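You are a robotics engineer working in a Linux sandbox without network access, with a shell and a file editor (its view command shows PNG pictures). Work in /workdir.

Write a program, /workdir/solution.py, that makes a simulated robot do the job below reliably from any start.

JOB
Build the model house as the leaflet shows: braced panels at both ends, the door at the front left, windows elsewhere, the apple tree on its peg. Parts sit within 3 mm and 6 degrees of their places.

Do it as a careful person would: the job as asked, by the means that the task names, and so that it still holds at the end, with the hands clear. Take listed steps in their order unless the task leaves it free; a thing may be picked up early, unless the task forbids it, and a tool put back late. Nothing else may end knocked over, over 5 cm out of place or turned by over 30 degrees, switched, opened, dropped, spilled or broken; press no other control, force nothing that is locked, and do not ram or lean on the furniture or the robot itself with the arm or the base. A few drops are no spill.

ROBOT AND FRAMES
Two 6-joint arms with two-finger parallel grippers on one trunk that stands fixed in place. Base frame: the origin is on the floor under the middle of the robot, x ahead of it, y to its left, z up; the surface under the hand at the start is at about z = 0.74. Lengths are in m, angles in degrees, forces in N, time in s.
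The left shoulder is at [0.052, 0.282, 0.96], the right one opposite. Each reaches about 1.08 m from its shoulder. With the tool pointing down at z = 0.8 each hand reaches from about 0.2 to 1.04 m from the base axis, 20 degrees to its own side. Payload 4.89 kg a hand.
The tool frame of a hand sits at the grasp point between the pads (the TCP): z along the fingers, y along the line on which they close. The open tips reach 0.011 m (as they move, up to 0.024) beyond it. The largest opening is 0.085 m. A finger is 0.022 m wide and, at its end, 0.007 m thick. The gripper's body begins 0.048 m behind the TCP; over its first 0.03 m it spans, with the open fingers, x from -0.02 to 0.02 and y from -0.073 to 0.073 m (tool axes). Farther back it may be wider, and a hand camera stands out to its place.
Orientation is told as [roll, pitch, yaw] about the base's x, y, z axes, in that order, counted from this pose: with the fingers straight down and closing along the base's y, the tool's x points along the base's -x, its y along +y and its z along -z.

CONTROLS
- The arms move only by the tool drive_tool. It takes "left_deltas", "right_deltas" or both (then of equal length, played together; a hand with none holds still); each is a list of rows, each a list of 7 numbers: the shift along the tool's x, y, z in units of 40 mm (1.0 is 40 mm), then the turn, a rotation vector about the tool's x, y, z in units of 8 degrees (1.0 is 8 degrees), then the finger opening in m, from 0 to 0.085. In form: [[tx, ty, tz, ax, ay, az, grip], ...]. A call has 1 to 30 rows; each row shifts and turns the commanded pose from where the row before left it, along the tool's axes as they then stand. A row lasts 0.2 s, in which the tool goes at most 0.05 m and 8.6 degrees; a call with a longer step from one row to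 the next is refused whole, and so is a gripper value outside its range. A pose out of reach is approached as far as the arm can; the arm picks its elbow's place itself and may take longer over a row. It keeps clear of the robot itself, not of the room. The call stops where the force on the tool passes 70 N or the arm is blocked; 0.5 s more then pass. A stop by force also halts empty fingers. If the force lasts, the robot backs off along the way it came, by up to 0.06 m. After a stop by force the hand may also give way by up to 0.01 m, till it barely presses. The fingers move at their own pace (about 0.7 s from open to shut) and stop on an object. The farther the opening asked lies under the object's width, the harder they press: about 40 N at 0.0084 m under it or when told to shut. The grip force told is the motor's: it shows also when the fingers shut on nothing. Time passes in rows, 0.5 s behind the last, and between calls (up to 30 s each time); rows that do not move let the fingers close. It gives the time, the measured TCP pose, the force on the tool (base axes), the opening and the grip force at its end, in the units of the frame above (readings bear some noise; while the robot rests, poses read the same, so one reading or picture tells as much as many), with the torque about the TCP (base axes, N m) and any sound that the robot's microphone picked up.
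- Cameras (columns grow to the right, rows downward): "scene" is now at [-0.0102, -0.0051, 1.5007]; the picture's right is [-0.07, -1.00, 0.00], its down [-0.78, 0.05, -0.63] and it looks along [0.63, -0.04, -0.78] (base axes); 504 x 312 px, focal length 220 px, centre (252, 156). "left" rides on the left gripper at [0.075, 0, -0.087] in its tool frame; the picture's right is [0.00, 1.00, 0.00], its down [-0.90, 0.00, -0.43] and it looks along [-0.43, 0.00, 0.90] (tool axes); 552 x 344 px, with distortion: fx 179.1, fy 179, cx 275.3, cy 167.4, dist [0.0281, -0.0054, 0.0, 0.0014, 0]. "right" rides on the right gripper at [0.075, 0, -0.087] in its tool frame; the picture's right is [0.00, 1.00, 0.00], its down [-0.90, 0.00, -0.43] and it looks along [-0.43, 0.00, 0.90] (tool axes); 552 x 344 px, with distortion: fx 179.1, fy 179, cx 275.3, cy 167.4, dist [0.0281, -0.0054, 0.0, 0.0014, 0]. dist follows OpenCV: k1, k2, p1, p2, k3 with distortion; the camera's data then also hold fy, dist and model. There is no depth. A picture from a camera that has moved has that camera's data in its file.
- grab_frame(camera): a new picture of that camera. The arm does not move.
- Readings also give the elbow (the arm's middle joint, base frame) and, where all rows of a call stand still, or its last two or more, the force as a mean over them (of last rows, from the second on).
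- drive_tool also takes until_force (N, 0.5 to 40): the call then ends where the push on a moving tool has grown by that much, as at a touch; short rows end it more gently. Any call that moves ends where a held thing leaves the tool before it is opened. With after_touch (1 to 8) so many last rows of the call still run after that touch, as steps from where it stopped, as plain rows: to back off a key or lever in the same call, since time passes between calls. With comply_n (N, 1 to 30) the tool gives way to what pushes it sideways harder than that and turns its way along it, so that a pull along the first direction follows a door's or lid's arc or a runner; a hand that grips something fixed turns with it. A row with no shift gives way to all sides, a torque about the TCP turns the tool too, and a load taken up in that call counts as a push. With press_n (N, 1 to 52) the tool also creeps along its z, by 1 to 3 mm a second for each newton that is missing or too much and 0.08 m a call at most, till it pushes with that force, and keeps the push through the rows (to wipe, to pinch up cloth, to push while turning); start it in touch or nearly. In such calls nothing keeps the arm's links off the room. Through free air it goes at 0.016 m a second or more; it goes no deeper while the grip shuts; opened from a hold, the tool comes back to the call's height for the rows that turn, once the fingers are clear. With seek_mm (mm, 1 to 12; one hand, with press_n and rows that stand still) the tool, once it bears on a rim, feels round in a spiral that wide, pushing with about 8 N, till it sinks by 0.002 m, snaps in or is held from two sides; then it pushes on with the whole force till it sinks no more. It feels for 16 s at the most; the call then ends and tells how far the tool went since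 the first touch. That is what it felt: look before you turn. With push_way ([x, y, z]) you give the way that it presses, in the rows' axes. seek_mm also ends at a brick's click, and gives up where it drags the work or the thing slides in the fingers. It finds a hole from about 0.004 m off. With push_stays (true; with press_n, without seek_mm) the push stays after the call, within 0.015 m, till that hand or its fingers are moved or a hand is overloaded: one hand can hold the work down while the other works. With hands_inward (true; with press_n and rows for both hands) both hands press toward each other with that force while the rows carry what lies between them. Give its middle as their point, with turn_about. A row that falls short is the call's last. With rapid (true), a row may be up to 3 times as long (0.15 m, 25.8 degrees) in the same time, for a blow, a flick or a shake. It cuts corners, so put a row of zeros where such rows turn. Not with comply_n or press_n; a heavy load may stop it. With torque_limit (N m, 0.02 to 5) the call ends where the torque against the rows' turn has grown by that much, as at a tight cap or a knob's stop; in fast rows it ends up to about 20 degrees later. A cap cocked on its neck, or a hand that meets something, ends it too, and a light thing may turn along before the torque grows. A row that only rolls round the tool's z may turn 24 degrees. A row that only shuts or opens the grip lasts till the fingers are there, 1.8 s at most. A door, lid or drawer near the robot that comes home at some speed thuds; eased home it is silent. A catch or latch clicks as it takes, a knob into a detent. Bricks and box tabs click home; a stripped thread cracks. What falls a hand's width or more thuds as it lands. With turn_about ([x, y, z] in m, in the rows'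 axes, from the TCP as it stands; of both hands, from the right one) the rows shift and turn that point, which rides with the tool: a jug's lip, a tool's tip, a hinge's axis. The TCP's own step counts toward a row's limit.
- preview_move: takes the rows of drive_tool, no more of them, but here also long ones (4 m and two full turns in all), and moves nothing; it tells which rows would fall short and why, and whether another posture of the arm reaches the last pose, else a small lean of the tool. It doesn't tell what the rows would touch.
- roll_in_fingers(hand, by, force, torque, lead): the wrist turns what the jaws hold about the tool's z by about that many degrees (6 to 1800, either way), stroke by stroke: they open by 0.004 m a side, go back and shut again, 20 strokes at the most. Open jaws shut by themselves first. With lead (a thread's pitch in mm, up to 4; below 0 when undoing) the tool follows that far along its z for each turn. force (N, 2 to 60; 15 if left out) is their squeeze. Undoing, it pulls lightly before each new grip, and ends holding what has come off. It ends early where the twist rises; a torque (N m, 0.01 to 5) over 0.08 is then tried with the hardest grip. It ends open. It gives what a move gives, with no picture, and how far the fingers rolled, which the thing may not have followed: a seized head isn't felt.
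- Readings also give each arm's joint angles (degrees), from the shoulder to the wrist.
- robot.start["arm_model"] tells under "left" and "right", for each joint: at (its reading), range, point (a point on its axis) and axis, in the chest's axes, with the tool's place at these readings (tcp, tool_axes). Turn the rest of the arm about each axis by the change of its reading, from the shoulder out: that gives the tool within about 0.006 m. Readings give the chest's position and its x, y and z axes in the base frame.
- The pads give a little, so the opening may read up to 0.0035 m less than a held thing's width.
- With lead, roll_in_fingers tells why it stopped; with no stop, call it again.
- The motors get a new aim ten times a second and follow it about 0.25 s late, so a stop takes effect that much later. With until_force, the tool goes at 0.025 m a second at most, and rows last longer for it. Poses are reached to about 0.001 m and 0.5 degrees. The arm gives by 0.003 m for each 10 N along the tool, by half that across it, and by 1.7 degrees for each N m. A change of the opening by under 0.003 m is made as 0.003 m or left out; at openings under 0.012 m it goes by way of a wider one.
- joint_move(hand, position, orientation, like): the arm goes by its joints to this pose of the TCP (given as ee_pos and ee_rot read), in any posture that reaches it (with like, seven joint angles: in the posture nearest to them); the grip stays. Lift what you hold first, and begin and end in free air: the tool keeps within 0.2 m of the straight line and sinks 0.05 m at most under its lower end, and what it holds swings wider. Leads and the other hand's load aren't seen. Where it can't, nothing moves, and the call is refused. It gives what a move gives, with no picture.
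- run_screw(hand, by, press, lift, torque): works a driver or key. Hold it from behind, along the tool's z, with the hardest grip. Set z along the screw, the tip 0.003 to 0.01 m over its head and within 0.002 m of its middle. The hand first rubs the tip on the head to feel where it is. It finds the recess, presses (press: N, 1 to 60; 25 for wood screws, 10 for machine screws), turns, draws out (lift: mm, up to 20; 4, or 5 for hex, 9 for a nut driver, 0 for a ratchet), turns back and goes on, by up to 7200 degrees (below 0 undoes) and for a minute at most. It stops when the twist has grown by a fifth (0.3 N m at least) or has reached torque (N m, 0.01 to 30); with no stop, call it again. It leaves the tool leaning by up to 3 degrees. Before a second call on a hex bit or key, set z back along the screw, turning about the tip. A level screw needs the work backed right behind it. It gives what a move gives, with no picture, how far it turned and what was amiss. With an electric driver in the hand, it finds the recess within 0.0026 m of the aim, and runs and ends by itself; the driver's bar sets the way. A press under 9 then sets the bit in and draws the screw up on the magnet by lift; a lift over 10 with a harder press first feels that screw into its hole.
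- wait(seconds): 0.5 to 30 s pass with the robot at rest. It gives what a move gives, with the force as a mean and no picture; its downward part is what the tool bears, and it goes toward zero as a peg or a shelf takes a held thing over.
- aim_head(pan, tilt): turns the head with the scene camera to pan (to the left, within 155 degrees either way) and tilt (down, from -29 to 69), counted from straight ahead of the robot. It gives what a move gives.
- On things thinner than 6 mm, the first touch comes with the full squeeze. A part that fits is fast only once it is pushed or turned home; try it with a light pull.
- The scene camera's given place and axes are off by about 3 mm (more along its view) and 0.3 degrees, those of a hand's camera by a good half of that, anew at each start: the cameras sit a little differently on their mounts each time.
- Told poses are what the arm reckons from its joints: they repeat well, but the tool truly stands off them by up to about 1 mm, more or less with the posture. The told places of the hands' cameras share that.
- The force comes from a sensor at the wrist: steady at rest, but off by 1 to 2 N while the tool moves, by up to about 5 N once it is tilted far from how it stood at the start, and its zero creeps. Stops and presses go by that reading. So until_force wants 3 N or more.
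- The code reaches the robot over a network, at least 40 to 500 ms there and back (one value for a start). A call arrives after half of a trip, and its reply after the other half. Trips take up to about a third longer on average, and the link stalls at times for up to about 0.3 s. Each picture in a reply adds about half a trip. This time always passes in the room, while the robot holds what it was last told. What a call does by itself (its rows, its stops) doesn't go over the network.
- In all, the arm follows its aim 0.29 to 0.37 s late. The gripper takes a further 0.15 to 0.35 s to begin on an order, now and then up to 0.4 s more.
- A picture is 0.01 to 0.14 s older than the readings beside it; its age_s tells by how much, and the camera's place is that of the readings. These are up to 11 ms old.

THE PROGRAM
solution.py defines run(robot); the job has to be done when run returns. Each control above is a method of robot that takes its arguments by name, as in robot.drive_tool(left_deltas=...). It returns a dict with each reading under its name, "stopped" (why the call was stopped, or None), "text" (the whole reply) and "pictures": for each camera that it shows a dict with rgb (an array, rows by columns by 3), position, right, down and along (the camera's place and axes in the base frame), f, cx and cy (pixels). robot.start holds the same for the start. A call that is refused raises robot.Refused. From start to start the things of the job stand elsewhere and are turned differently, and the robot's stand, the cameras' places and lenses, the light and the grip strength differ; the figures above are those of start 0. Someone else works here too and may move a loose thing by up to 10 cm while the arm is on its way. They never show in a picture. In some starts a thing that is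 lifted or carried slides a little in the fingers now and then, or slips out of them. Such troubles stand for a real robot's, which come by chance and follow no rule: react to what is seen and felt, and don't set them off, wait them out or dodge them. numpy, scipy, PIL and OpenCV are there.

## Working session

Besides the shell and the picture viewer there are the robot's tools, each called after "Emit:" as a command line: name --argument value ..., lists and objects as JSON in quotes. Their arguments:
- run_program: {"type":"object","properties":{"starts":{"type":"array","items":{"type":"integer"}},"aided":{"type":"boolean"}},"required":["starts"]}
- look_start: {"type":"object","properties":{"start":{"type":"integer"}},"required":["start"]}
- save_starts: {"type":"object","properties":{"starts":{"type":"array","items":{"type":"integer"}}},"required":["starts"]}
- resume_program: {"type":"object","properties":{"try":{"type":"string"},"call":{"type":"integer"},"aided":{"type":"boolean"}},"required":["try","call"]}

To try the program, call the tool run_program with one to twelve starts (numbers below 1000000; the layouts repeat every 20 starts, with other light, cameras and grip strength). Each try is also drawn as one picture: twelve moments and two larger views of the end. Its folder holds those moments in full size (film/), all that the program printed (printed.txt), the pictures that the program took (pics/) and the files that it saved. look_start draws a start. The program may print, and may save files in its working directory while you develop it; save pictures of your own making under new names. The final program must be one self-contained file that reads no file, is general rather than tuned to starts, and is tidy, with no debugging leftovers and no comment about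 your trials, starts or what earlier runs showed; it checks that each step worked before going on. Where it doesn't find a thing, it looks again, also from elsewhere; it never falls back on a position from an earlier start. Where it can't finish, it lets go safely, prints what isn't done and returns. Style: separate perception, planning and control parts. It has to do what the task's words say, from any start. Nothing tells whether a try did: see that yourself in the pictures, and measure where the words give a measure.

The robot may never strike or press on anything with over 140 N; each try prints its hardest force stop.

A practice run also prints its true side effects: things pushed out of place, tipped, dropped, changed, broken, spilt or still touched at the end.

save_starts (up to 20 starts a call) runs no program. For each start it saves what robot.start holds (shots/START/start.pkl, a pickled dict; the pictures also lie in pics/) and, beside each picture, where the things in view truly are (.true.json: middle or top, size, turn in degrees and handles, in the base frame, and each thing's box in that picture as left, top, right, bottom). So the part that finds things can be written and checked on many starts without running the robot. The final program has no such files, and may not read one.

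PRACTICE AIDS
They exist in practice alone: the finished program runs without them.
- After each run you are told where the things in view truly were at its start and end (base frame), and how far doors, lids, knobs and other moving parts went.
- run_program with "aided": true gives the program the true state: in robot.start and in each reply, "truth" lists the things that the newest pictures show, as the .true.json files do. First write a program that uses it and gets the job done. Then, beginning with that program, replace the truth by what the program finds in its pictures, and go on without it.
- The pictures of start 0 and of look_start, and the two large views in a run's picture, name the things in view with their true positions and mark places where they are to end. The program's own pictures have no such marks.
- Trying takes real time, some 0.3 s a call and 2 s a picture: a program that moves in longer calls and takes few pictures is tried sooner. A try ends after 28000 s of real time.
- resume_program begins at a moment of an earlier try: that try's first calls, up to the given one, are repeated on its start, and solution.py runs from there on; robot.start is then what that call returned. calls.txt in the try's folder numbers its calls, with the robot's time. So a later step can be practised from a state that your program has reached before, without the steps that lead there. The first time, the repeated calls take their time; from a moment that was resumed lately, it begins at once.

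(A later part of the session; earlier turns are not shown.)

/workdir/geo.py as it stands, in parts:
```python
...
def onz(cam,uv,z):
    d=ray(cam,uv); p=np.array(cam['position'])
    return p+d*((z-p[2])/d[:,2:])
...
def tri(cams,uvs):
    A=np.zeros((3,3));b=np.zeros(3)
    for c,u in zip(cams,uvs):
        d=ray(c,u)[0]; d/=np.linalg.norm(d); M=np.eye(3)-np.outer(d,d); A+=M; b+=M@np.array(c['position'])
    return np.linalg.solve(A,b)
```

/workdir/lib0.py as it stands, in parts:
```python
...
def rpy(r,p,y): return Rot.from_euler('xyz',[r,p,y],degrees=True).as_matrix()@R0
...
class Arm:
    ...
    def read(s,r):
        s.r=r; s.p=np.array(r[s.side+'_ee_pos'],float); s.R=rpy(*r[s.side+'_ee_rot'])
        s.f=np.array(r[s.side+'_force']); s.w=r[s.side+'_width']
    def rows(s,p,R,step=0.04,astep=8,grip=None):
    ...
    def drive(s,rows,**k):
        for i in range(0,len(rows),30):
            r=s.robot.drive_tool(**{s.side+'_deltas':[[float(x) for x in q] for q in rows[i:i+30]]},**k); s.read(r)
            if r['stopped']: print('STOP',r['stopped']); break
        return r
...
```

```bash
cd /workdir; head -40 runs/005_start0/printed.txt
```

```text
right go [ 0.6  -0.05  0.9 ] err [ 0.3  0.5 -0.3] [-0.2 -0.1  0.1] f [0.2 0.1 0. ] w 0.0853 t 2.2 []
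go [ 0.3  0.5 -0.3] [-0.2, -0.1, 0.1] [0.2, 0.1, 0.0] [0.01, 0.02, 0.01] 0.0853 2.2
wait [ 0.2  0.3 -0.2] [0.0, -0.2, 0.1] [0.2, -0.1, -0.2] [0.03, 0.02, 0.01] 0.0853 3.4
wait [ 0.2  0.3 -0.2] [0.0, -0.2, 0.1] [0.0, -0.7, -0.3] [0.11, -0.01, 0.01] 0.0853 4.5
wait [ 0.2  0.3 -0.2] [0.0, -0.2, 0.1] [0.3, 0.0, -0.3] [0.01, 0.03, 0.02] 0.0853 5.7
zero [ 0.2  0.3 -0.2] [0.0, -0.2, 0.1] [0.4, 0.1, -0.5] [-0.01, 0.05, 0.02] 0.0853 6.7
zero [ 0.2  0.3 -0.2] [0.0, -0.2, 0.1] [0.4, 0.1, -0.5] [0.0, 0.05, 0.01] 0.0853 7.8
zero [ 0.2  0.3 -0.2] [0.0, -0.2, 0.1] [0.4, -0.2, -0.4] [0.04, 0.04, 0.02] 0.0853 8.8
x+0.2 [ 0.2  0.3 -0.2] [0.0, -0.2, 0.1] [0.0, -0.1, -0.5] [0.03, -0.01, 0.0] 0.0853 9.8
x+0.2 [ 0.2  0.3 -0.3] [0.0, -0.2, 0.1] [0.4, -0.3, -0.5] [0.05, 0.05, 0.01] 0.0853 10.9
x+0.2 [ 0.2  0.3 -0.3] [0.0, -0.2, 0.1] [0.4, -0.2, -0.4] [0.04, 0.04, 0.02] 0.0853 11.9
x+0.2 [ 0.2  0.3 -0.2] [0.0, -0.2, 0.1] [0.4, -0.2, -0.7] [0.04, 0.04, 0.02] 0.0853 12.9
x+0.2 [ 1.3  0.3 -0.3] [-0.1, -0.2, 0.1] [-0.2, -0.5, 0.0] [0.08, -0.04, 0.01] 0.0853 14.1
x+0.2 [ 1.3  0.3 -0.2] [0.0, -0.2, 0.1] [0.1, -0.3, 0.0] [0.04, 0.0, 0.02] 0.0853 15.1
y+0.5 [ 1.3  0.3 -0.2] [0.0, -0.2, 0.1] [0.1, -0.1, 0.0] [0.02, 0.0, 0.01] 0.0853 16.1
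y+0.5 [ 1.2  1.3 -0.2] [-0.1, -0.2, 0.1] [-0.2, -0.3, -0.1] [0.06, -0.02, 0.0] 0.0853 17.1
y+0.5 [ 1.3  1.3 -0.1] [0.0, -0.2, 0.1] [-0.3, -0.3, -0.1] [0.05, -0.05, 0.0] 0.0853 18.2
y+0.5 [ 1.5  2.4 -0.2] [-0.1, -0.2, 0.1] [0.2, -0.1, 0.0] [0.03, 0.03, 0.01] 0.0853 19.2
z-2 [ 1.4  2.3 -2.3] [0.0, -0.2, 0.1] [-0.3, -0.3, 0.5] [0.05, -0.05, 0.01] 0.0853 20.2
z-2 [ 1.3  2.2 -4.5] [-0.1, -0.2, 0.1] [-0.2, -0.4, 0.4] [0.07, -0.02, 0.01] 0.0853 21.3
z-2 [ 1.4  2.2 -6.4] [-0.1, -0.2, 0.1] [0.2, -0.3, 0.4] [0.06, 0.03, 0.01] 0.0853 22.3
z-2 [ 1.5  2.2 -8.3] [-0.1, -0.2, 0.1] [0.2, -0.2, -0.1] [0.03, 0.03, 0.01] 0.0853 23.4
z-8 uf [  1.5   2.2 -15.7] [0.0, -0.2, 0.1] [0.1, 0.0, 0.3] [0.03, 0.02, 0.02] 0.0853 24.6
z-8 uf [  1.1   2.3 -24.1] [-0.1, -0.1, 0.1] [-0.4, -0.4, 0.4] [0.07, -0.05, 0.02] 0.0853 25.8
z-8 uf [  1.2   2.2 -32.2] [-0.1, -0.2, 0.1] [0.4, -0.3, 0.2] [0.04, 0.07, 0.01] 0.0853 27.1
z-8 uf [  1.1   2.2 -40.3] [0.0, -0.2, 0.1] [0.2, 0.0, 0.2] [0.01, 0.04, 0.01] 0.0853 28.3
z+8 [  1.2   1.9 -32.4] [0.0, -0.2, 0.1] [-0.1, 0.1, 0.0] [0.01, -0.01, -0.01] 0.0853 29.3
z+8 [  1.1   2.  -24.1] [0.0, -0.2, 0.1] [-0.3, 0.2, -0.2] [-0.01, -0.02, 0.02] 0.0853 30.4
z+8 [  1.3   2.2 -16.1] [0.0, -0.2, 0.1] [0.1, 0.0, -0.3] [0.02, 0.04, 0.0] 0.0853 31.4
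z+8 [ 1.3  1.9 -8.5] [-0.1, -0.1, 0.1] [0.3, -0.4, -0.4] [0.08, 0.06, -0.01] 0.0853 32.4
servo [-0.5  0.4  0.4] [0.0, 0.2, 0.1] [-0.2, 0.2, 0.0] [-0.02, -0.02, -0.02] 0.0853 33.5
servo [0.4 0.2 0.3] [0.0, 0.3, 0.1] [0.2, 0.2, 0.0] [-0.03, 0.03, -0.03] 0.0853 34.5
servo [ 0.6 -0.6 -0.4] [0.0, -0.3, -0.4] [0.2, 0.1, 0.4] [0.0, 0.02, -0.01] 0.0853 35.5
servo [-0.2  0.  -0.6] [0.0, -0.2, 0.1] [0.0, -0.1, 0.1] [0.03, 0.01, 0.01] 0.0853 36.6
servo [-0.5  0.2  0.3] [0.0, 0.3, 0.1] [0.3, -0.4, -0.2] [0.1, 0.06, 0.0] 0.0853 37.6
up [-0.2  0.3 80.6] [0.0, 0.2, 0.1] [0.0, 0.0, -0.4] [0.01, 0.03, -0.02] 0.0853 38.9
down [-0.3  0.5  0.8] [0.0, 0.3, 0.1] [-0.1, 0.2, 0.2] [-0.01, 0.0, 0.01] 0.0853 40.1
up [-0.2  0.2 80. ] [0.1, 0.2, 0.1] [-0.5, -0.4, 0.0] [0.07, -0.04, 0.0] 0.0853 41.3
down [-0.5  0.8  0.4] [0.0, 0.3, 0.1] [-0.1, -0.5, 0.6] [0.09, -0.01, 0.02] 0.0853 42.5
up [ 0.1 -0.2 80.7] [0.1, 0.2, 0.0] [-0.4, -0.3, 0.1] [0.05, -0.02, 0.0] 0.0853 43.8
```

```bash
cd /workdir; cat lib0.py > solution.py; cat >> solution.py <<'E'
def run(robot):
    import builtins
    A=Arm(robot,'right'); L=Arm(robot,'left')
    def go(A,p,R=None,grip=None,**k): return A.drive(A.rows(p,A.R if R is None else R,0.04,grip=grip),**k)
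    go(L,[0.5,0.5,1.1])
    T0=robot.start['truth']; last=[T0]
    f=open('log.txt','w')
    def log(*a): print(*a,file=f,flush=True)
    def watch(i,tag):
        T=A.r['truth']
        for j,(a,b) in enumerate(zip(last[0],T)):
            if j!=i and (np.linalg.norm(np.subtract(a['centre'],b['centre']))>0.0025 or abs(a['yaw']-b['yaw'])>2): log('  MOVED',tag,j,a['name'],a['centre'],a['yaw'],'->',b['centre'],b['yaw'],b['tilt'],'tcp',A.p,A.r['clock'])
        last[0]=T
        if i is not None:
            t=T[i]; log('   ',tag,np.round(A.R.T@(np.array(t['centre'])-A.p)*1000,1),t['yaw'],t['tilt'],A.w,A.r['right_grasp_force'],A.r['stopped'],A.r['clock'],A.r.get('sound'))
    for i in [1,2,3,4,5,6,7,9,12,14,15]:
        t=last[0][i]; log(i,t['name'])
        c=np.array(t['centre']); 
        if t['name']=='grooved post': yaw=(t['yaw']+45)%90-45; w=0.022
        elif t['name']=='gable': yaw=(t['yaw']+90+90)%180-90; w=0.014
        else: yaw=t['yaw']%180; w=0.012
        R=rpy(0,0,yaw)
        go(A,[c[0],c[1],0.9],R,grip=w+0.016); watch(None,'hover')
        t=last[0][i]; c=np.array(t['centre']); z=t['foot_top_z'][1]-(0.02 if t['name']!='gable' else 0.022)
        if t['name']=='grooved post': R=rpy(0,0,(t['yaw']+45)%90-45)
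        go(A,[c[0],c[1],0.85],R); watch(None,'low')
        go(A,[c[0],c[1],z],R,until_force=6); watch(None,'down')
        p0=A.p.copy()
        A.grip=0; A.drive([[0,0,0,0,0,0,0]]); watch(i,'shut')
        go(A,[c[0],c[1],0.92],R); watch(i,'lift')
        go(A,[0.55,-0.05,0.92],R); watch(i,'carry')
        A.read(robot.wait(seconds=2)); watch(i,'wait')
        go(A,[c[0],c[1],0.92],R); watch(i,'back')
        go(A,p0+[0,0,0.02],R,until_force=6); go(A,p0-[0,0,0.002],R,until_force=6); watch(i,'set')
        A.grip=w+0.016; A.drive([[0,0,0,0,0,0,A.grip]]); watch(i,'open')
        go(A,[c[0],c[1],0.9],R); watch(None,'up')
E
```

```text
(no output)
```

Emit:
run_program --starts '[0,1,2,3,4,5]' --aided true

```text
start 0: the program ran to its end; ended at 297 s after 133 calls; force stops 0; side effects: none; picture: runs/006_start0/film.png
truly, at the start (base frame, m): slate base middle [0.615, -0.002, 0.755], turned -90.0 degrees; grooved post middle [0.438, -0.284, 0.783], turned -142.0 degrees; grooved post middle [0.509, -0.141, 0.783], turned -90.0 degrees; grooved post middle [0.621, -0.459, 0.783], turned 83.0 degrees; grooved post middle [0.423, -0.181, 0.783], turned 45.0 degrees; grooved post middle [0.534, -0.187, 0.783], turned 46.0 degrees; grooved post middle [0.507, -0.472, 0.783], turned -151.0 degrees; braced panel middle [0.701, -0.296, 0.779], turned -98.0 degrees; braced panel middle [0.763, -0.215, 0.779], turned -98.0 degrees; window panel middle [0.75, -0.304, 0.779], turned -98.0 degrees; window panel middle [0.651, -0.289, 0.779], turned -98.0 degrees; window panel middle [0.714, -0.207, 0.779], turned -98.0 degrees; door panel middle [0.664, -0.2, 0.779], turned -98.0 degrees; loft floor middle [0.557, 0.272, 0.752], turned -86.0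 degrees; gable middle [0.572, -0.388, 0.771], turned -105.0 degrees; gable middle [0.723, -0.423, 0.771], turned -106.0 degrees
truly, at the end (base frame, m): slate base middle [0.615, -0.002, 0.755], turned -90.0 degrees; grooved post middle [0.437, -0.283, 0.783], turned -142.0 degrees; grooved post middle [0.509, -0.141, 0.783], turned -89.0 degrees; grooved post middle [0.622, -0.458, 0.783], turned 83.0 degrees; grooved post middle [0.423, -0.182, 0.783], turned 45.0 degrees; grooved post middle [0.533, -0.187, 0.783], turned 45.0 degrees; grooved post middle [0.506, -0.471, 0.783], turned -151.0 degrees; braced panel middle [0.699, -0.297, 0.779], turned -98.0 degrees; braced panel middle [0.763, -0.214, 0.779], turned -99.0 degrees; window panel middle [0.749, -0.303, 0.779], turned -98.0 degrees; window panel middle [0.651, -0.289, 0.779], turned -99.0 degrees; window panel middle [0.713, -0.207, 0.779], turned -99.0 degrees; door panel middle [0.663, -0.2, 0.779], turned -99.0 degrees; loft floor middle [0.557, 0.272, 0.752], turned -86.0 degrees; gable middle [0.571, -0.388, 0.771], turned -105.0 degrees; gable middle [0.723, -0.423, 0.771], turned -106.0 degrees
STOP stopped in row 1 (right hand): the force on the tool changed by as much as was asked; the commanded pose now lies on the row's line, as far along as the tool got
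STOP stopped in row 1 (right hand): the force on the tool changed by as much as was asked; the commanded pose now lies on the row's line, as far along as the tool got
STOP stopped in row 1 (right hand): the force on the tool changed by as much as was asked; the commanded pose now lies on the row's line, as far along as the tool got
STOP stopped in row 1 (right hand): the force on the tool changed by as much as was asked; the commanded pose now lies on the row's line, as far along as the tool got
STOP stopped in row 1 (right hand): the force on the tool changed by as much as was asked; the commanded pose now lies on the row's line, as far along as the tool got
STOP stopped in row 1 (right hand): the force on the tool changed by as much as was asked; the commanded pose now lies on the row's line, as far along as the tool got
STOP stopped in row 1 (right hand): the force on the tool changed by as much as was asked; the commanded pose now lies on the row's line, as far along as the tool got
STOP stopped in row 1 (right hand): the force on the tool changed by as much as was asked; the commanded pose now lies on the row's line, as far along as the tool got
STOP stopped in row 1 (right hand): the force on the tool changed by as much as was asked; the commanded pose now lies on the row's line, as far along as the tool got
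STOP stopped in row 1 (right hand): the force on the tool changed by as much as was asked; the commanded pose now lies on the row's line, as far along as the tool got

start 1: the program crashed; ended at 240 s after 107 calls; force stops 0; side effects: none; picture: runs/006_start1/film.png
truly, at the start (base frame, m): slate base middle [0.615, -0.152, 0.755], turned -90.0 degrees; grooved post middle [0.915, -0.453, 0.783], turned 1.0 degrees; grooved post middle [0.752, -0.147, 0.783], turned -24.0 degrees; grooved post middle [0.561, -0.543, 0.783], turned 160.0 degrees; grooved post middle [0.621, -0.634, 0.783], turned -31.0 degrees; grooved post middle [0.801, -0.59, 0.783], turned -138.0 degrees; grooved post middle [0.836, -0.465, 0.783], turned 32.0 degrees; braced panel middle [0.715, -0.45, 0.779], turned -90.0 degrees; braced panel middle [0.765, -0.36, 0.779], turned -90.0 degrees; window panel middle [0.765, -0.45, 0.779], turned -90.0 degrees; window panel middle [0.665, -0.45, 0.779], turned -90.0 degrees; window panel middle [0.715, -0.36, 0.779], turned -90.0 degrees; door panel middle [0.665, -0.36, 0.779], turned -90.0 degrees; loft floor middle [0.499, 0.096, 0.752], turned -159.0 degrees; gable middle [0.56, -0.45, 0.771], turned -106.0 degrees; gable middle [0.706, -0.573, 0.771], turned -87.0 degrees
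truly, at the end (base frame, m): 
STOP stopped in row 1 (right hand): the force on the tool changed by as much as was asked; the commanded pose now lies on the row's line, as far along as the tool got
STOP stopped in row 1 (right hand): the force on the tool changed by as much as was asked; the commanded pose now lies on the row's line, as far along as the tool got
STOP stopped in row 2 (right hand): the held thing left the tool; the commanded pose is now the measured one
STOP stopped in row 2 (right hand): the force on the tool changed by as much as was asked; the commanded pose now lies on the row's line, as far along as the tool got
STOP stopped in row 3 (right hand): the held thing left the tool; the commanded pose is now the measured one
STOP stopped in row 1 (right hand): the force on the tool changed by as much as was asked; the commanded pose now lies on the row's line, as far along as the tool got
STOP stopped in row 1 (right hand): the force on the tool changed by as much as was asked; the commanded pose now lies on the row's line, as far along as the tool got
STOP stopped in row 2 (right hand): the force on the tool changed by as much as was asked; the commanded pose now lies on the row's line, as far along as the tool got
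STOP stopped in row 1 (right hand): the force on the tool changed by as much as was asked; the commanded pose now lies on the row's line, as far along as the tool got
STOP stopped in row 9 (right hand): the held thing left the tool; the commanded pose is now the measured one
Traceback (most recent call last):
  File "solution.py", line 66, in run
    go(A,p0+[0,0,0.02],R,until_force=6); go(A,p0-[0,0,0.002],R,until_force=6); watch(i,'set')
                                                                               ~~~~~^^^^^^^^^
  File "solution.py", line 47, in watch
    t=T[i]; log('   ',tag,np.round(A.R.T@(np.array(t['centre'])-A.p)*1000,1),t['yaw'],t['tilt'],A.w,A.r['right_grasp_force'],A.r['stopped'],A.r['clock'],A.r.get('sound'))
      ~^^^
IndexError: list index out of range

start 2: the program ran to its end; ended at 278 s after 133 calls; force stops 0; side effects: none; picture: runs/006_start2/film.png
truly, at the start (base frame, m): slate base middle [0.407, 0.046, 0.755], turned 168.0 degrees; grooved post middle [0.484, -0.269, 0.783], turned -17.0 degrees; grooved post middle [0.508, -0.227, 0.783], turned -7.0 degrees; grooved post middle [0.64, -0.023, 0.783], turned 53.0 degrees; grooved post middle [0.437, -0.157, 0.783], turned -171.0 degrees; grooved post middle [0.748, -0.385, 0.783], turned 42.0 degrees; grooved post middle [0.656, -0.484, 0.783], turned -65.0 degrees; braced panel middle [0.679, -0.298, 0.779], turned -92.0 degrees; braced panel middle [0.731, -0.209, 0.779], turned -92.0 degrees; window panel middle [0.729, -0.299, 0.779], turned -92.0 degrees; window panel middle [0.629, -0.296, 0.779], turned -92.0 degrees; window panel middle [0.682, -0.208, 0.779], turned -92.0 degrees; door panel middle [0.632, -0.206, 0.779], turned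 -92.0 degrees; loft floor middle [0.425, 0.323, 0.752], turned -138.0 degrees; gable middle [0.499, -0.32, 0.771], turned -73.0 degrees; gable middle [0.554, -0.428, 0.771], turned -54.0 degrees
truly, at the end (base frame, m): slate base middle [0.407, 0.046, 0.755], turned 168.0 degrees; grooved post middle [0.484, -0.269, 0.783], turned -17.0 degrees; grooved post middle [0.508, -0.228, 0.783], turned -7.0 degrees; grooved post middle [0.64, -0.024, 0.783], turned 53.0 degrees; grooved post middle [0.436, -0.157, 0.783], turned -171.0 degrees; grooved post middle [0.748, -0.385, 0.783], turned 42.0 degrees; grooved post middle [0.656, -0.483, 0.783], turned -65.0 degrees; braced panel middle [0.679, -0.298, 0.779], turned -92.0 degrees; braced panel middle [0.731, -0.209, 0.779], turned -92.0 degrees; window panel middle [0.729, -0.298, 0.779], turned -92.0 degrees; window panel middle [0.629, -0.296, 0.779], turned -92.0 degrees; window panel middle [0.681, -0.208, 0.779], turned -92.0 degrees; door panel middle [0.632, -0.206, 0.779], turned -92.0 degrees; loft floor middle [0.425, 0.323, 0.752], turned -138.0 degrees; gable middle [0.5, -0.32, 0.771], turned -73.0 degrees; gable middle [0.554, -0.428, 0.771], turned -54.0 degrees
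STOP stopped in row 1 (right hand): the force on the tool changed by as much as was asked; the commanded pose now lies on the row's line, as far along as the tool got
STOP stopped in row 1 (right hand): the force on the tool changed by as much as was asked; the commanded pose now lies on the row's line, as far along as the tool got
STOP stopped in row 1 (right hand): the force on the tool changed by as much as was asked; the commanded pose now lies on the row's line, as far along as the tool got
STOP stopped in row 1 (right hand): the force on the tool changed by as much as was asked; the commanded pose now lies on the row's line, as far along as the tool got
STOP stopped in row 1 (right hand): the force on the tool changed by as much as was asked; the commanded pose now lies on the row's line, as far along as the tool got
STOP stopped in row 2 (right hand): the force on the tool changed by as much as was asked; the commanded pose now lies on the row's line, as far along as the tool got
STOP stopped in row 1 (right hand): the force on the tool changed by as much as was asked; the commanded pose now lies on the row's line, as far along as the tool got
STOP stopped in row 1 (right hand): the force on the tool changed by as much as was asked; the commanded pose now lies on the row's line, as far along as the tool got

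start 3: the program ran to its end; ended at 327 s after 133 calls; force stops 0; side effects: none; picture: runs/006_start3/film.png
truly, at the start (base frame, m): slate base middle [0.47, -0.115, 0.755], turned 173.0 degrees; grooved post middle [0.694, -0.589, 0.783], turned 152.0 degrees; grooved post middle [0.842, -0.61, 0.783], turned 53.0 degrees; grooved post middle [0.654, -0.639, 0.783], turned -122.0 degrees; grooved post middle [0.477, -0.373, 0.783], turned 72.0 degrees; grooved post middle [0.658, -0.536, 0.783], turned -30.0 degrees; grooved post middle [0.393, -0.562, 0.783], turned -119.0 degrees; braced panel middle [0.704, -0.422, 0.779], turned -95.0 degrees; braced panel middle [0.762, -0.337, 0.779], turned -95.0 degrees; window panel middle [0.754, -0.426, 0.779], turned -95.0 degrees; window panel middle [0.654, -0.417, 0.779], turned -95.0 degrees; window panel middle [0.712, -0.332, 0.779], turned -95.0 degrees; door panel middle [0.662, -0.328, 0.779], turned -95.0 degrees; loft floor middle [0.46, 0.208, 0.752], turned 93.0 degrees; gable middle [0.513, -0.537, 0.771], turned -104.0 degrees; gable middle [0.821, -0.523, 0.771], turned -113.0 degrees
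truly, at the end (base frame, m): slate base middle [0.47, -0.115, 0.755], turned 173.0 degrees; grooved post middle [0.694, -0.589, 0.783], turned 152.0 degrees; grooved post middle [0.842, -0.609, 0.783], turned 53.0 degrees; grooved post middle [0.654, -0.639, 0.783], turned -122.0 degrees; grooved post middle [0.477, -0.374, 0.783], turned 72.0 degrees; grooved post middle [0.658, -0.537, 0.783], turned -30.0 degrees; braced panel middle [0.704, -0.421, 0.779], turned -95.0 degrees; braced panel middle [0.762, -0.337, 0.779], turned -95.0 degrees; window panel middle [0.755, -0.426, 0.779], turned -95.0 degrees; window panel middle [0.654, -0.417, 0.779], turned -95.0 degrees; window panel middle [0.712, -0.332, 0.779], turned -95.0 degrees; door panel middle [0.662, -0.328, 0.779], turned -95.0 degrees; loft floor middle [0.46, 0.208, 0.752], turned 93.0 degrees; gable middle [0.512, -0.536, 0.771], turned -104.0 degrees; gable middle [0.822, -0.523, 0.771], turned -113.0 degrees; thatched roof middle [0.746, 0.17, 0.787], turned -89.0 degrees
STOP stopped in row 1 (right hand): the force on the tool changed by as much as was asked; the commanded pose now lies on the row's line, as far along as the tool got
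STOP stopped in row 1 (right hand): the force on the tool changed by as much as was asked; the commanded pose now lies on the row's line, as far along as the tool got
STOP stopped in row 1 (right hand): the force on the tool changed by as much as was asked; the commanded pose now lies on the row's line, as far along as the tool got
STOP stopped in row 1 (right hand): the force on the tool changed by as much as was asked; the commanded pose now lies on the row's line, as far along as the tool got
STOP stopped in row 1 (right hand): the force on the tool changed by as much as was asked; the commanded pose now lies on the row's line, as far along as the tool got
STOP stopped in row 1 (right hand): the force on the tool changed by as much as was asked; the commanded pose now lies on the row's line, as far along as the tool got
STOP stopped in row 1 (right hand): the force on the tool changed by as much as was asked; the commanded pose now lies on the row's line, as far along as the tool got
STOP stopped in row 1 (right hand): the force on the tool changed by as much as was asked; the commanded pose now lies on the row's line, as far along as the tool got

start 4: the program ran to its end; ended at 324 s after 133 calls; force stops 0; side effects: none; picture: runs/006_start4/film.png
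truly, at the start (base frame, m): slate base middle [0.589, -0.008, 0.755], turned -84.0 degrees; grooved post middle [0.436, -0.417, 0.783], turned 19.0 degrees; grooved post middle [0.459, -0.361, 0.783], turned 162.0 degrees; grooved post middle [0.643, -0.417, 0.783], turned -123.0 degrees; grooved post middle [0.785, -0.284, 0.783], turned 147.0 degrees; grooved post middle [0.441, -0.115, 0.783], turned -139.0 degrees; grooved post middle [0.451, -0.468, 0.783], turned 22.0 degrees; braced panel middle [0.669, -0.314, 0.779], turned -90.0 degrees; braced panel middle [0.719, -0.224, 0.779], turned -90.0 degrees; window panel middle [0.719, -0.314, 0.779], turned -90.0 degrees; window panel middle [0.619, -0.313, 0.779], turned -90.0 degrees; window panel middle [0.669, -0.224, 0.779], turned -90.0 degrees; door panel middle [0.619, -0.223, 0.779], turned -90.0 degrees; loft floor middle [0.525, 0.258, 0.752], turned -14.0 degrees; gable middle [0.487, -0.285, 0.771], turned -64.0 degrees; gable middle [0.644, -0.491, 0.771], turned -75.0 degrees
truly, at the end (base frame, m): slate base middle [0.589, -0.008, 0.755], turned -84.0 degrees; grooved post middle [0.437, -0.418, 0.783], turned 19.0 degrees; grooved post middle [0.46, -0.361, 0.783], turned 162.0 degrees; grooved post middle [0.643, -0.417, 0.783], turned -123.0 degrees; grooved post middle [0.785, -0.284, 0.783], turned 147.0 degrees; grooved post middle [0.442, -0.115, 0.783], turned -139.0 degrees; grooved post middle [0.45, -0.468, 0.783], turned 22.0 degrees; braced panel middle [0.669, -0.314, 0.779], turned -90.0 degrees; braced panel middle [0.719, -0.224, 0.779], turned -90.0 degrees; window panel middle [0.606, -0.164, 0.783], turned -89.0 degrees; window panel middle [0.619, -0.313, 0.779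], turned -90.0 degrees; window panel middle [0.669, -0.224, 0.779], turned -90.0 degrees; door panel middle [0.619, -0.223, 0.779], turned -91.0 degrees; loft floor middle [0.525, 0.258, 0.752], turned -14.0 degrees; gable middle [0.487, -0.285, 0.771], turned -64.0 degrees; gable middle [0.644, -0.49, 0.771], turned -75.0 degrees
STOP stopped in row 1 (right hand): the force on the tool changed by as much as was asked; the commanded pose now lies on the row's line, as far along as the tool got
STOP stopped in row 1 (right hand): the force on the tool changed by as much as was asked; the commanded pose now lies on the row's line, as far along as the tool got
STOP stopped in row 1 (right hand): the force on the tool changed by as much as was asked; the commanded pose now lies on the row's line, as far along as the tool got
STOP stopped in row 1 (right hand): the force on the tool changed by as much as was asked; the commanded pose now lies on the row's line, as far along as the tool got
STOP stopped in row 1 (right hand): the force on the tool changed by as much as was asked; the commanded pose now lies on the row's line, as far along as the tool got
STOP stopped in row 1 (right hand): the force on the tool changed by as much as was asked; the commanded pose now lies on the row's line, as far along as the tool got
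STOP stopped in row 1 (right hand): the force on the tool changed by as much as was asked; the commanded pose now lies on the row's line, as far along as the tool got
STOP stopped in row 5 (right hand): the held thing left the tool; the commanded pose is now the measured one
STOP stopped in row 1 (right hand): the force on the tool changed by as much as was asked; the commanded pose now lies on the row's line, as far along as the tool got
STOP stopped in row 1 (right hand): the force on the tool changed by as much as was asked; the commanded pose now lies on the row's line, as far along as the tool got
STOP stopped in row 1 (right hand): the force on the tool changed by as much as was asked; the commanded pose now lies on the row's line, as far along as the tool got

start 5: the program ran to its end; ended at 280 s after 133 calls; force stops 0; side effects: none; picture: runs/006_start5/film.png
truly, at the start (base frame, m): slate base middle [0.498, 0.018, 0.755], turned 177.0 degrees; grooved post middle [0.622, -0.18, 0.783], turned -78.0 degrees; grooved post middle [0.727, -0.418, 0.783], turned -175.0 degrees; grooved post middle [0.619, -0.099, 0.783], turned -95.0 degrees; grooved post middle [0.543, -0.226, 0.783], turned -91.0 degrees; grooved post middle [0.905, -0.227, 0.783], turned 179.0 degrees; grooved post middle [0.622, -0.275, 0.783], turned -53.0 degrees; braced panel middle [0.793, -0.287, 0.779], turned -83.0 degrees; braced panel middle [0.832, -0.191, 0.779], turned -83.0 degrees; window panel middle [0.843, -0.281, 0.779], turned -83.0 degrees; window panel middle [0.743, -0.293, 0.779], turned -83.0 degrees; window panel middle [0.782, -0.198, 0.779], turned -83.0 degrees; door panel middle [0.732, -0.204, 0.779], turned -83.0 degrees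; loft floor middle [0.573, 0.327, 0.752], turned 103.0 degrees; gable middle [0.571, -0.353, 0.771], turned -68.0 degrees; gable middle [0.832, -0.39, 0.771], turned -55.0 degrees
truly, at the end (base frame, m): slate base middle [0.498, 0.018, 0.755], turned 177.0 degrees; grooved post middle [0.623, -0.179, 0.783], turned -78.0 degrees; grooved post middle [0.727, -0.417, 0.783], turned -175.0 degrees; grooved post middle [0.619, -0.099, 0.783], turned -95.0 degrees; grooved post middle [0.543, -0.225, 0.783], turned -91.0 degrees; grooved post middle [0.905, -0.226, 0.783], turned 179.0 degrees; grooved post middle [0.621, -0.274, 0.783], turned -53.0 degrees; braced panel middle [0.793, -0.286, 0.779], turned -83.0 degrees; braced panel middle [0.831, -0.191, 0.779], turned -83.0 degrees; window panel middle [0.842, -0.281, 0.779], turned -83.0 degrees; window panel middle [0.743, -0.293, 0.779], turned -83.0 degrees; window panel middle [0.782, -0.198, 0.779], turned -83.0 degrees; door panel middle [0.731, -0.204, 0.779], turned -83.0 degrees; loft floor middle [0.573, 0.327, 0.752], turned 103.0 degrees; gable middle [0.571, -0.352, 0.771], turned -68.0 degrees; gable middle [0.831, -0.389, 0.771], turned -55.0 degrees
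STOP stopped in row 1 (right hand): the force on the tool changed by as much as was asked; the commanded pose now lies on the row's line, as far along as the tool got
STOP stopped in row 1 (right hand): the force on the tool changed by as much as was asked; the commanded pose now lies on the row's line, as far along as the tool got
STOP stopped in row 1 (right hand): the force on the tool changed by as much as was asked; the commanded pose now lies on the row's line, as far along as the tool got
STOP stopped in row 1 (right hand): the force on the tool changed by as much as was asked; the commanded pose now lies on the row's line, as far along as the tool got
STOP stopped in row 1 (right hand): the force on the tool changed by as much as was asked; the commanded pose now lies on the row's line, as far along as the tool got
STOP stopped in row 1 (right hand): the force on the tool changed by as much as was asked; the commanded pose now lies on the row's line, as far along as the tool got
```

```bash
cd /workdir; cat > anal1.py <<'E'
import re,sys,numpy as np
for s in range(6):
    print('== start',s)
    ref=None;name=''
    for l in open(f'runs/006_start{s}/log.txt'):
        if 'MOVED' in l: print(l.rstrip()[:170]); continue
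        m=re.match(r'\s+(\w+) \[(.*?)\] (\S+) (\S+) (\S+) (\S+) (.*)',l)
        if not m: name=l.strip(); continue
        v=np.array([float(x) for x in m.group(2).split()])
        if m.group(1)=='shut':
            ref=v
            if name.split()[0] in('1','7','14'): print(name,l.rstrip()[:90])
            continue
        if np.abs(v-ref).max()>1.6 or float(m.group(4))>0:
            print('  ',name,m.group(1),np.round(v-ref,1),m.group(3),'tilt',m.group(4),m.group(5),m.group(6),m.group(7)[-22:]); ref=v
E
python3 anal1.py
```

```text
== start 0
1 grooved post     shut [ 0.1  1.2 22.6] -142.0 0 0.022 39.9 None 9.7 None
   1 grooved post lift [ 0.4 -0.8  4.7] -142.0 tilt 1 0.022 39.8 None 11.3 None
   1 grooved post set [ 0.   0.2 -0.7] -142.0 tilt 1 0.022 40.2 the tool got 24.9 None
   3 grooved post set [0.1 0.  0. ] 83.0 tilt 1 0.022 39.3 the tool got 76.8 None
   5 grooved post open [-0.6  0.1 -2. ] 45.0 tilt 0 0.0379 0.0 None 127.7 None
   6 grooved post back [-0.1 -0.6  2.7] -151.0 tilt 0 0.022 39.8 None 147.8 None
7 braced panel     shut [-0.2  0.9 13.1] -98.0 0 0.012 40.2 None 165.5 None
14 gable     shut [ 0.1 -0.   8.7] -105.0 0 0.014 39.8 None 247.4 None
   14 gable lift [0.  0.1 1. ] -105.0 tilt 1 0.014 39.7 None 249.1 None
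== start 1
1 grooved post     shut [ 0.6  0.4 22.1] 1.0 0 0.022 28.8 None 10.8 None
   1 grooved post lift [-0.3 -0.1  0.6] 1.0 tilt 1 0.022 29.0 None 12.1 None
   1 grooved post carry [ 0.9  0.3 -0.2] 1.0 tilt 1 0.022 28.8 None 15.7 None
   1 grooved post wait [-0.7 -0.7  0. ] 1.0 tilt 1 0.022 28.9 None 18.3 None
   1 grooved post back [-0.2  0.2  0.2] 1.0 tilt 1 0.022 29.0 None 21.9 None
   1 grooved post set [-0.1  0.  -0.7] 1.0 tilt 1 0.022 28.1 None 28.1 None
   1 grooved post open [ 1.1  0.3 -2.1] 1.0 tilt 0 0.038 0.1 None 29.4 None
   4 grooved post lift [-0.3  0.5  0.8] -31.0 tilt 1 0.022 28.7 None 90.5 None
   4 grooved post wait [ 0.8 -1.8 -0.1] -31.0 tilt 0 0.022 28.5 None 97.8 None
   5 grooved post carry [1.  0.2 0.2] -138.0 tilt 1 0.022 29.4 None 124.6 None
   5 grooved post wait [-0.8 -0.5 -0.1] -138.0 tilt 1 0.022 28.9 None 127.2 None
   5 grooved post set [ 0.7  2.  44.9] -138.0 tilt 0 0.0 21.1 he tool got 135.4 None
   5 grooved post open [-0.1 -1.4 -1. ] -138.0 tilt 2 0.038 0.0 None 137.0 None
   6 grooved post lift [-0.2 -0.1  0.1] 32.0 tilt 1 0.022 28.9 None 146.1 None
   6 grooved post carry [ 0.2 -0.8  0.4] 32.0 tilt 1 0.022 28.7 None 149.4 None
   6 grooved post wait [0.1 0.5 0.1] 32.0 tilt 1 0.022 28.9 None 152.0 None
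   6 grooved post set [ 6.3 -2.6 38.1] 37.0 tilt 3 0.0067 28.6 he tool got 160.6 None
   6 grooved post open [-0.7 -2.7 -0.1] 37.0 tilt 0 0.038 0.0 None 162.1 None
7 braced panel     shut [-0.5  0.3 12.9] -90.0 0 0.012 28.5 None 171.1 None
   7 braced panel lift [-0.7 -0.4 13.8] -90.0 tilt 7 0.012 28.7 None 172.6 None
   7 braced panel carry [-0.6  0.7  0. ] -90.0 tilt 8 0.012 28.3 None 175.5 None
   7 braced panel wait [0.8 0.3 0.7] -90.0 tilt 8 0.012 28.7 None 178.1 None
   7 braced panel back [-0.5 -0.7 -0.4] -90.0 tilt 7 0.012 28.9 None 181.1 None
   7 braced panel set [0.4 0.5 0.1] -90.0 tilt 10 0.012 29.3 he tool got 187.2 None
   7 braced panel open [-1.1  0.   0.1] -90.0 tilt 10 0.028 0.2 None 188.5 None
  MOVED open 7 braced panel [0.715, -0.448, 0.784] -90.0 -> [0.708, -0.448, 0.783] -92.0 17 tcp [ 0.7643 -0.4508  0.7971] 215.0
   12 door panel back [ 96.8  17.1 123.1] 96.0 tilt 145 0.0 22.8 easured one 232.6 None
== start 2
1 grooved post     shut [-0.6  0.3 21.7] -17.0 0 0.022 34.3 None 9.5 None
   1 grooved post carry [0.5 0.  0.2] -17.0 tilt 1 0.022 34.9 None 12.7 None
   1 grooved post wait [ 0.  -0.4  0.1] -17.0 tilt 1 0.022 35.0 None 15.3 None
   2 grooved post carry [-0.1  0.1  0.2] -7.0 tilt 1 0.022 35.0 None 36.1 None
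   2 grooved post wait [0.1 0.7 0.1] -7.0 tilt 1 0.022 34.9 None 38.6 None
   4 grooved post carry [-0.4  0.  -0.1] -171.0 tilt 1 0.022 35.1 None 82.8 None
   4 grooved post wait [ 0.7  0.4 -0.1] -171.0 tilt 1 0.022 34.7 None 85.4 None
7 braced panel     shut [ 0.2 -0.  13.1] -92.0 0 0.0119 34.8 None 156.8 None
14 gable     shut [-0.5  0.5 28.3] -73.0 0 0.014 35.0 None 232.7 None
   14 gable lift [ 0.1 -0.4  0.1] -73.0 tilt 1 0.014 35.0 None 234.2 None
   14 gable carry [0.2 0.8 0.9] -73.0 tilt 1 0.014 34.4 None 236.4 None
   14 gable wait [ 0.3 -0.8 -0.2] -73.0 tilt 1 0.014 35.0 None 238.9 None
   14 gable back [-0.2 -0.1 -0.4] -73.0 tilt 1 0.014 34.9 None 241.1 None
== start 3
1 grooved post     shut [ 0.3 -0.1 21.7] 153.0 0 0.022 27.4 None 11.1 None
   2 grooved post carry [ 0.9 -0.2  1. ] 52.0 tilt 1 0.022 27.1 None 44.3 None
   2 grooved post wait [-0.5  0.7 -0.8] 52.0 tilt 1 0.022 26.6 None 47.0 None
   4 grooved post lift [-0.2  0.4  0.1] 72.0 tilt 1 0.022 27.3 None 100.8 None
   4 grooved post carry [-0.3  0.2  1. ] 72.0 tilt 1 0.022 26.4 None 103.4 None
   4 grooved post wait [-0.2 -0.5  0. ] 72.0 tilt 1 0.022 26.5 None 106.0 None
   4 grooved post back [ 0.4  0.2 -1.3] 72.0 tilt 1 0.022 26.7 None 108.6 None
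   5 grooved post back [-0.1  0.   0.2] -30.0 tilt 1 0.022 27.0 None 138.0 None
   6 grooved post carry [ 0.1 -0.8  0.2] -119.0 tilt 1 0.022 26.7 None 161.6 None
   6 grooved post wait [ 0.1 -0.1  0.1] -119.0 tilt 1 0.022 27.1 None 164.3 None
7 braced panel     shut [ 0.3 -0.4 12.7] -96.0 0 0.0122 26.8 None 186.7 None
   9 window panel lift [-0.2  0.2 -0.4] -95.0 tilt 1 0.0122 26.6 None 217.1 None
14 gable     shut [ 0.2 -0.   8.1] -104.0 0 0.0141 26.8 None 273.0 None
   14 gable lift [ 0.8 -0.3  0.5] -104.0 tilt 1 0.0141 26.3 None 274.6 None
   15 gable lift [0.3 0.1 0.5] -113.0 tilt 1 0.0141 27.0 None 307.1 None
   15 gable open [-0.5  0.2 -2.7] -113.0 tilt 0 0.03 0.0 None 325.6 None
== start 4
1 grooved post     shut [ 0.3  0.1 22.5] 19.0 0 0.0219 30.3 None 11.1 None
   4 grooved post back [0.  0.5 3.3] 147.0 tilt 0 0.0219 30.8 None 106.8 None
7 braced panel     shut [ 0.8 -0.2 12.6] -90.0 0 0.012 30.6 None 183.7 None
   7 braced panel back [-0.8  0.   6.3] -90.0 tilt 0 0.012 30.7 None 193.8 None
   7 braced panel set [ 0.8  0.4 -5.4] -90.0 tilt 0 0.012 30.7 he tool got 201.3 None
   9 window panel lift [-0.2 -0.8  0.2] -91.0 tilt 1 0.012 30.6 None 214.1 None
   9 window panel carry [-0.1 -0.1 -0.5] -90.0 tilt 1 0.012 30.4 None 216.7 None
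   9 window panel back [-31.3  43.4 122.3] -104.0 tilt 86 0.0 25.0 easured one 221.4 None
   9 window panel set [-118.6   70.1 -127.9] -89.0 tilt 61 0.0 24.7 None 230.9 None
   9 window panel open [0. 0. 0.] -89.0 tilt 61 0.0279 0.0 None 232.5 None
   12 door panel carry [-0.1 -0.6  0.1] -91.0 tilt 1 0.012 30.6 None 246.3 None
14 gable     shut [-0.1 -0.1  7.7] -64.0 0 0.0141 30.8 None 271.2 None
   14 gable lift [-0.1  0.   0.4] -64.0 tilt 1 0.0141 30.9 None 273.0 None
   15 gable lift [-0.3 -0.2  7.9] -75.0 tilt 1 0.0141 31.0 None 303.5 None
   15 gable carry [ 0.3 -0.1 -0.5] -75.0 tilt 1 0.0141 30.9 None 306.9 None
   15 gable wait [-0.7  0.  -0.2] -75.0 tilt 1 0.0141 31.1 None 309.8 None
   15 gable back [0.4 0.1 0.7] -75.0 tilt 1 0.0141 30.2 None 313.2 None
== start 5
1 grooved post     shut [-0.4  1.  22.8] -78.0 0 0.0218 38.8 None 8.8 None
   2 grooved post lift [0.2 0.2 0.3] -175.0 tilt 1 0.0218 38.8 None 34.6 None
   2 grooved post carry [-0.4 -0.9  0.3] -175.0 tilt 1 0.0218 38.5 None 37.5 None
   2 grooved post open [ 0.3  0.7 -2.5] -175.0 tilt 0 0.0381 0.0 None 50.3 None
   3 grooved post carry [ 0.7 -0.8  0.2] -95.0 tilt 1 0.0218 38.8 None 61.8 None
   6 grooved post set [ 0.4 -0.2  0.1] -53.0 tilt 1 0.0218 38.8 he tool got 145.2 None
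7 braced panel     shut [-0.3  0.3 12.8] -83.0 0 0.0118 38.6 None 155.6 None
   7 braced panel open [-0.4  0.5 -2.1] -83.0 tilt 0 0.0278 0.1 None 172.4 None
   9 window panel carry [-0.3 -0.1 -0.1] -83.0 tilt 1 0.0118 39.0 None 184.6 None
   9 window panel wait [ 0.1 -0.6  0. ] -83.0 tilt 1 0.0118 38.3 None 187.2 None
14 gable     shut [-0.4  0.7  7.8] -68.0 0 0.0141 38.8 None 232.4 None
   14 gable lift [0.  0.  0.8] -68.0 tilt 1 0.0141 38.6 None 233.8 None
   14 gable carry [ 0.9  0.4 -0.5] -68.0 tilt 1 0.0141 38.4 None 236.1 None
```

```bash
cd /workdir; cat > meas.py <<'E'
from geo import *
np.set_printoptions(precision=1,suppress=True)
def M(n,X,Y):
    k=int(X//858)+2*int(Y//634); c=json.load(open(f'runs/004_start0/{n}{k}.json'))
    return c,(551-(110+(X%858+.5)/2.6-.5),343-(100+(Y%634+.5)/2.6-.5))
def A(n,X,Y):
    order=[('gable',0),('gable',1),('gable',2),('gable',3),('ridge',0),('ridge',1),('ridge',2),('ridge',3),('chim',0),('chim',1),('chim',3),('tree',1)]
    n,k=order[int(X//465)+4*int(Y//450)]; c=json.load(open(f'runs/004_start0/{n}{k}.json'))
    return c,(551-(200+(X%465+.5)/3-.5),343-(128+(Y%450+.5)/3-.5))
def loc(P,o,yaw):
    a=np.radians(yaw); d=(P-np.array([o[0],o[1],0.74]))*1000
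    return np.array([d[0]*np.cos(a)+d[1]*np.sin(a),-d[0]*np.sin(a)+d[1]*np.cos(a),d[2]])
def T(tag,n,pts,o,yaw,F=M,z=None):
    cs=[F(n,*p) for p in pts]
    P=tri([c for c,u in cs],[u for c,u in cs]) if z is None else onz(cs[0][0],cs[0][1],0.74+z/1000)[0]
    print(n,tag,loc(P,o,yaw))
o=(0.615,-0.002);y=-90
T('plinth fr','base',[(634,409),(1539,408),(293,1098),(1092,1126)],o,y)
T('plinth fl','base',[(164,411),(944,410)],o,y)
T('plinth br','base',[(631,126),(1452,170),(577,1096),(1496,1126)],o,y)
T('slate fl','base',[(138,446),(868,498)],o,y)
T('slate br','base',[(742,82),(1534,164),(617,1203)],o,y)
T('sock fr a','base',[(610,386),(1501,379),(315,1075),(1132,1090)],o,y)
T('sock fr b','base',[(556,332),(1425,320),(369,1020),(1214,1018)],o,y)
T('peg top','base',[(711,394),(1626,393),(309,1176)],o,y)
o=(0.557,0.272);y=-86
T('rim fr','loft',[(677,417),(1601,417),(580,658)],o,y)
T('rim bl','loft',[(192,116),(1094,166),(281,1139),(1046,1201)],o,y)
T('rim inner','loft',[(608,417),(1513,417),(580,725)],o,y)
T('pocket a','loft',[(622,402),(1521,402)],o,y)
T('pocket bl','loft',[(206,130),(295,1125),(1077,1174)],o,y)
T('pocket fl in','loft',[(245,402),(566,1086),(1482,1104)],o,y)
T('hole','loft',[(433,365),(1290,369),(531,896),(1386,904)],o,y)
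T('handle','loft',[(522,297),(1379,259),(455,815),(1306,815)],o,y)
o=(0.775,0.3417);y=-113
T('sqpeg','roof',[(202,277),(1072,210),(428,1148),(1284,1076)],o,y)
T('sqpeg','roof',[(660,284),(1508,214),(436,687),(1293,727)],o,y)
T('peg','roof',[(342,279),(1202,214),(432,1010),(1289,925)],o,y)
T('peg','roof',[(526,279),(1378,218),(436,823)],o,y)
T('beam','roof',[(147,295),(1007,245),(451,1200),(1320,1220)],o,y)
T('beam','roof',[(717,303),(1573,248),(1308,716)],o,y)
T('beam foot','roof',[(1029,277)],o,y,z=76)
T('eave','roof',[(243,385),(1021,515),(568,1075),(1500,1254)],o,y)
T('eave','roof',[(620,389),(1556,521),(573,697),(1406,832)],o,y)
T('eave','roof',[(293,1075),(1071,1247)],o,y)
o=(0.438,-0.284);y=38
T('top','post',[(400,301),(1262,236),(403,877),(1261,844)],o,y)
T('pin','post',[(436,272),(1297,214),(439,918),(1295,852)],o,y)
T('groove','post',[(424,301),(1286,236)],o,y)
T('groove','post',[(446,301),(1307,236)],o,y)
T('groove bot','post',[(1297,358)],o,y,z=10)
o=(0.707,-0.252);y=-98
T('rack fl','rack',[(1034,454),(306,694)],o,y,z=16)
T('rack fr','rack',[(1545,456),(1101,1213)],o,y)
T('rack br','rack',[(594,1085),(1541,1213)],o,y)
T('panel body','rack',[(641,415),(1534,353),(293,1119),(1103,1080)],o,y)
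T('panel tongue','rack',[(654,401),(1549,341),(308,1131),(1121,1102)],o,y)
o=(0.572,-0.388);y=-105
T('apex','gable',[(210,230),(1627,165),(1165,207)],o,y,A)
T('shoulder','gable',[(215,343),(675,413),(1297,195)],o,y,A)
T('hole','ridge',[(298,755),(847,873),(972,790),(1405,779)],(0.41,-0.07),-12,A)
T('flower','ridge',[(306,711),(846,790),(1015,805),(1454,768)],(0.41,-0.07),-12,A)
T('corner','ridge',[(327,680),(1049,820)],(0.41,-0.07),-12,A)
T('flower2','ridge',[(300,816)],(0.41,-0.07),-12,A,z=20)
T('flower3','ridge',[(297,858)],(0.41,-0.07),-12,A,z=20)
T('cap','chim',[(161,1168),(626,1121),(1194,1145)],(0.453,0.275),-10,A)
T('cap','chim',[(270,1093),(735,1062),(1119,1062)],(0.453,0.275),-10,A)
T('pot','chim',[(215,1136),(681,1073),(1156,1083)],(0.453,0.275),-10,A)
T('foot','chim',[(643,1186)],(0.453,0.275),-10,A,z=0)
T('foot','chim',[(714,1195)],(0.453,0.275),-10,A,z=0)
P=tri(*zip(M('rack',913,178),M('rack',1363,686),M('base',1428,38),A('',1618,1106)));print('crown',P)
print('foot',onz(*M('rack',88,155),0.745),onz(*M('base',764,1080),0.745))
E
python3 meas.py
```

```text
base plinth fr [ 77.6 -55.5  30.6]
base plinth fl [-110.4  -55.2   30.8]
base plinth br [77.8 58.5 31.4]
base slate fl [-128.6  -75.6   17.8]
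base slate br [131.8  79.6  16.5]
base sock fr a [ 68.4 -46.5  30.8]
base sock fr b [ 47.1 -24.7  30.9]
base peg top [109.6 -50.   28.6]
loft rim fr [ 86.8 -53.1  11. ]
loft rim bl [-86.7  54.8  10.9]
loft rim inner [ 62.4 -53.2  11. ]
loft pocket a [ 67.4 -48.2   9.2]
loft pocket bl [-82.   49.7  10.3]
loft pocket fl in [-67.7 -49.1  11.4]
loft hole [ -0.2 -36.9   6.1]
loft handle [29.5 -7.6 23.8]
roof sqpeg [-75.9   0.3  92.8]
roof sqpeg [78.2 -0.1 92.5]
roof peg [-30.5  -0.   90.5]
roof peg [33.1  0.2 89.7]
roof beam [-100.4   -7.9   82.5]
roof beam [101.4  -7.9  84.2]
roof beam foot [-91.  -16.6  76. ]
roof eave [-99.5 -72.9  -0.1]
roof eave [102.2 -73.   -0.1]
roof eave [-100.3   72.     1.8]
post top [-7.7  8.6 81.4]
post pin [ 1.5 -1.4 84.8]
post groove [-6.9  1.3 84.5]
post groove [-6.9 -4.8 84.5]
post groove bot [-7.1 -2.7 10. ]
rack rack fl [-89.3 -61.7  16. ]
rack rack fr [ 87.3 -63.3  18.8]
rack rack br [87.8 67.2 15.9]
rack panel body [ 68.7 -52.8  72.3]
rack panel tongue [ 73.7 -48.2  71.3]
gable apex [-6.4  1.8 59.9]
gable shoulder [ -6.6 -17.6  70.3]
ridge hole [-47.9 -31.    4.9]
ridge flower [-32.5 -32.4  13.9]
ridge corner [ -3.3 -13.6  84.6]
ridge flower2 [-37.5 -19.6  20. ]
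ridge flower3 [-49.1 -18.7  20. ]
chim cap [-12.4  15.   33.2]
chim cap [11.5 -9.  33.4]
chim pot [-0.8  3.2 40.4]
chim foot [-11.2  13.4   0. ]
chim foot [-10.5  -7.6   0. ]
crown [ 0.8 -0.1  0.8]
foot [[ 0.8 -0.1  0.7]] [[ 0.8 -0.1  0.7]]
```

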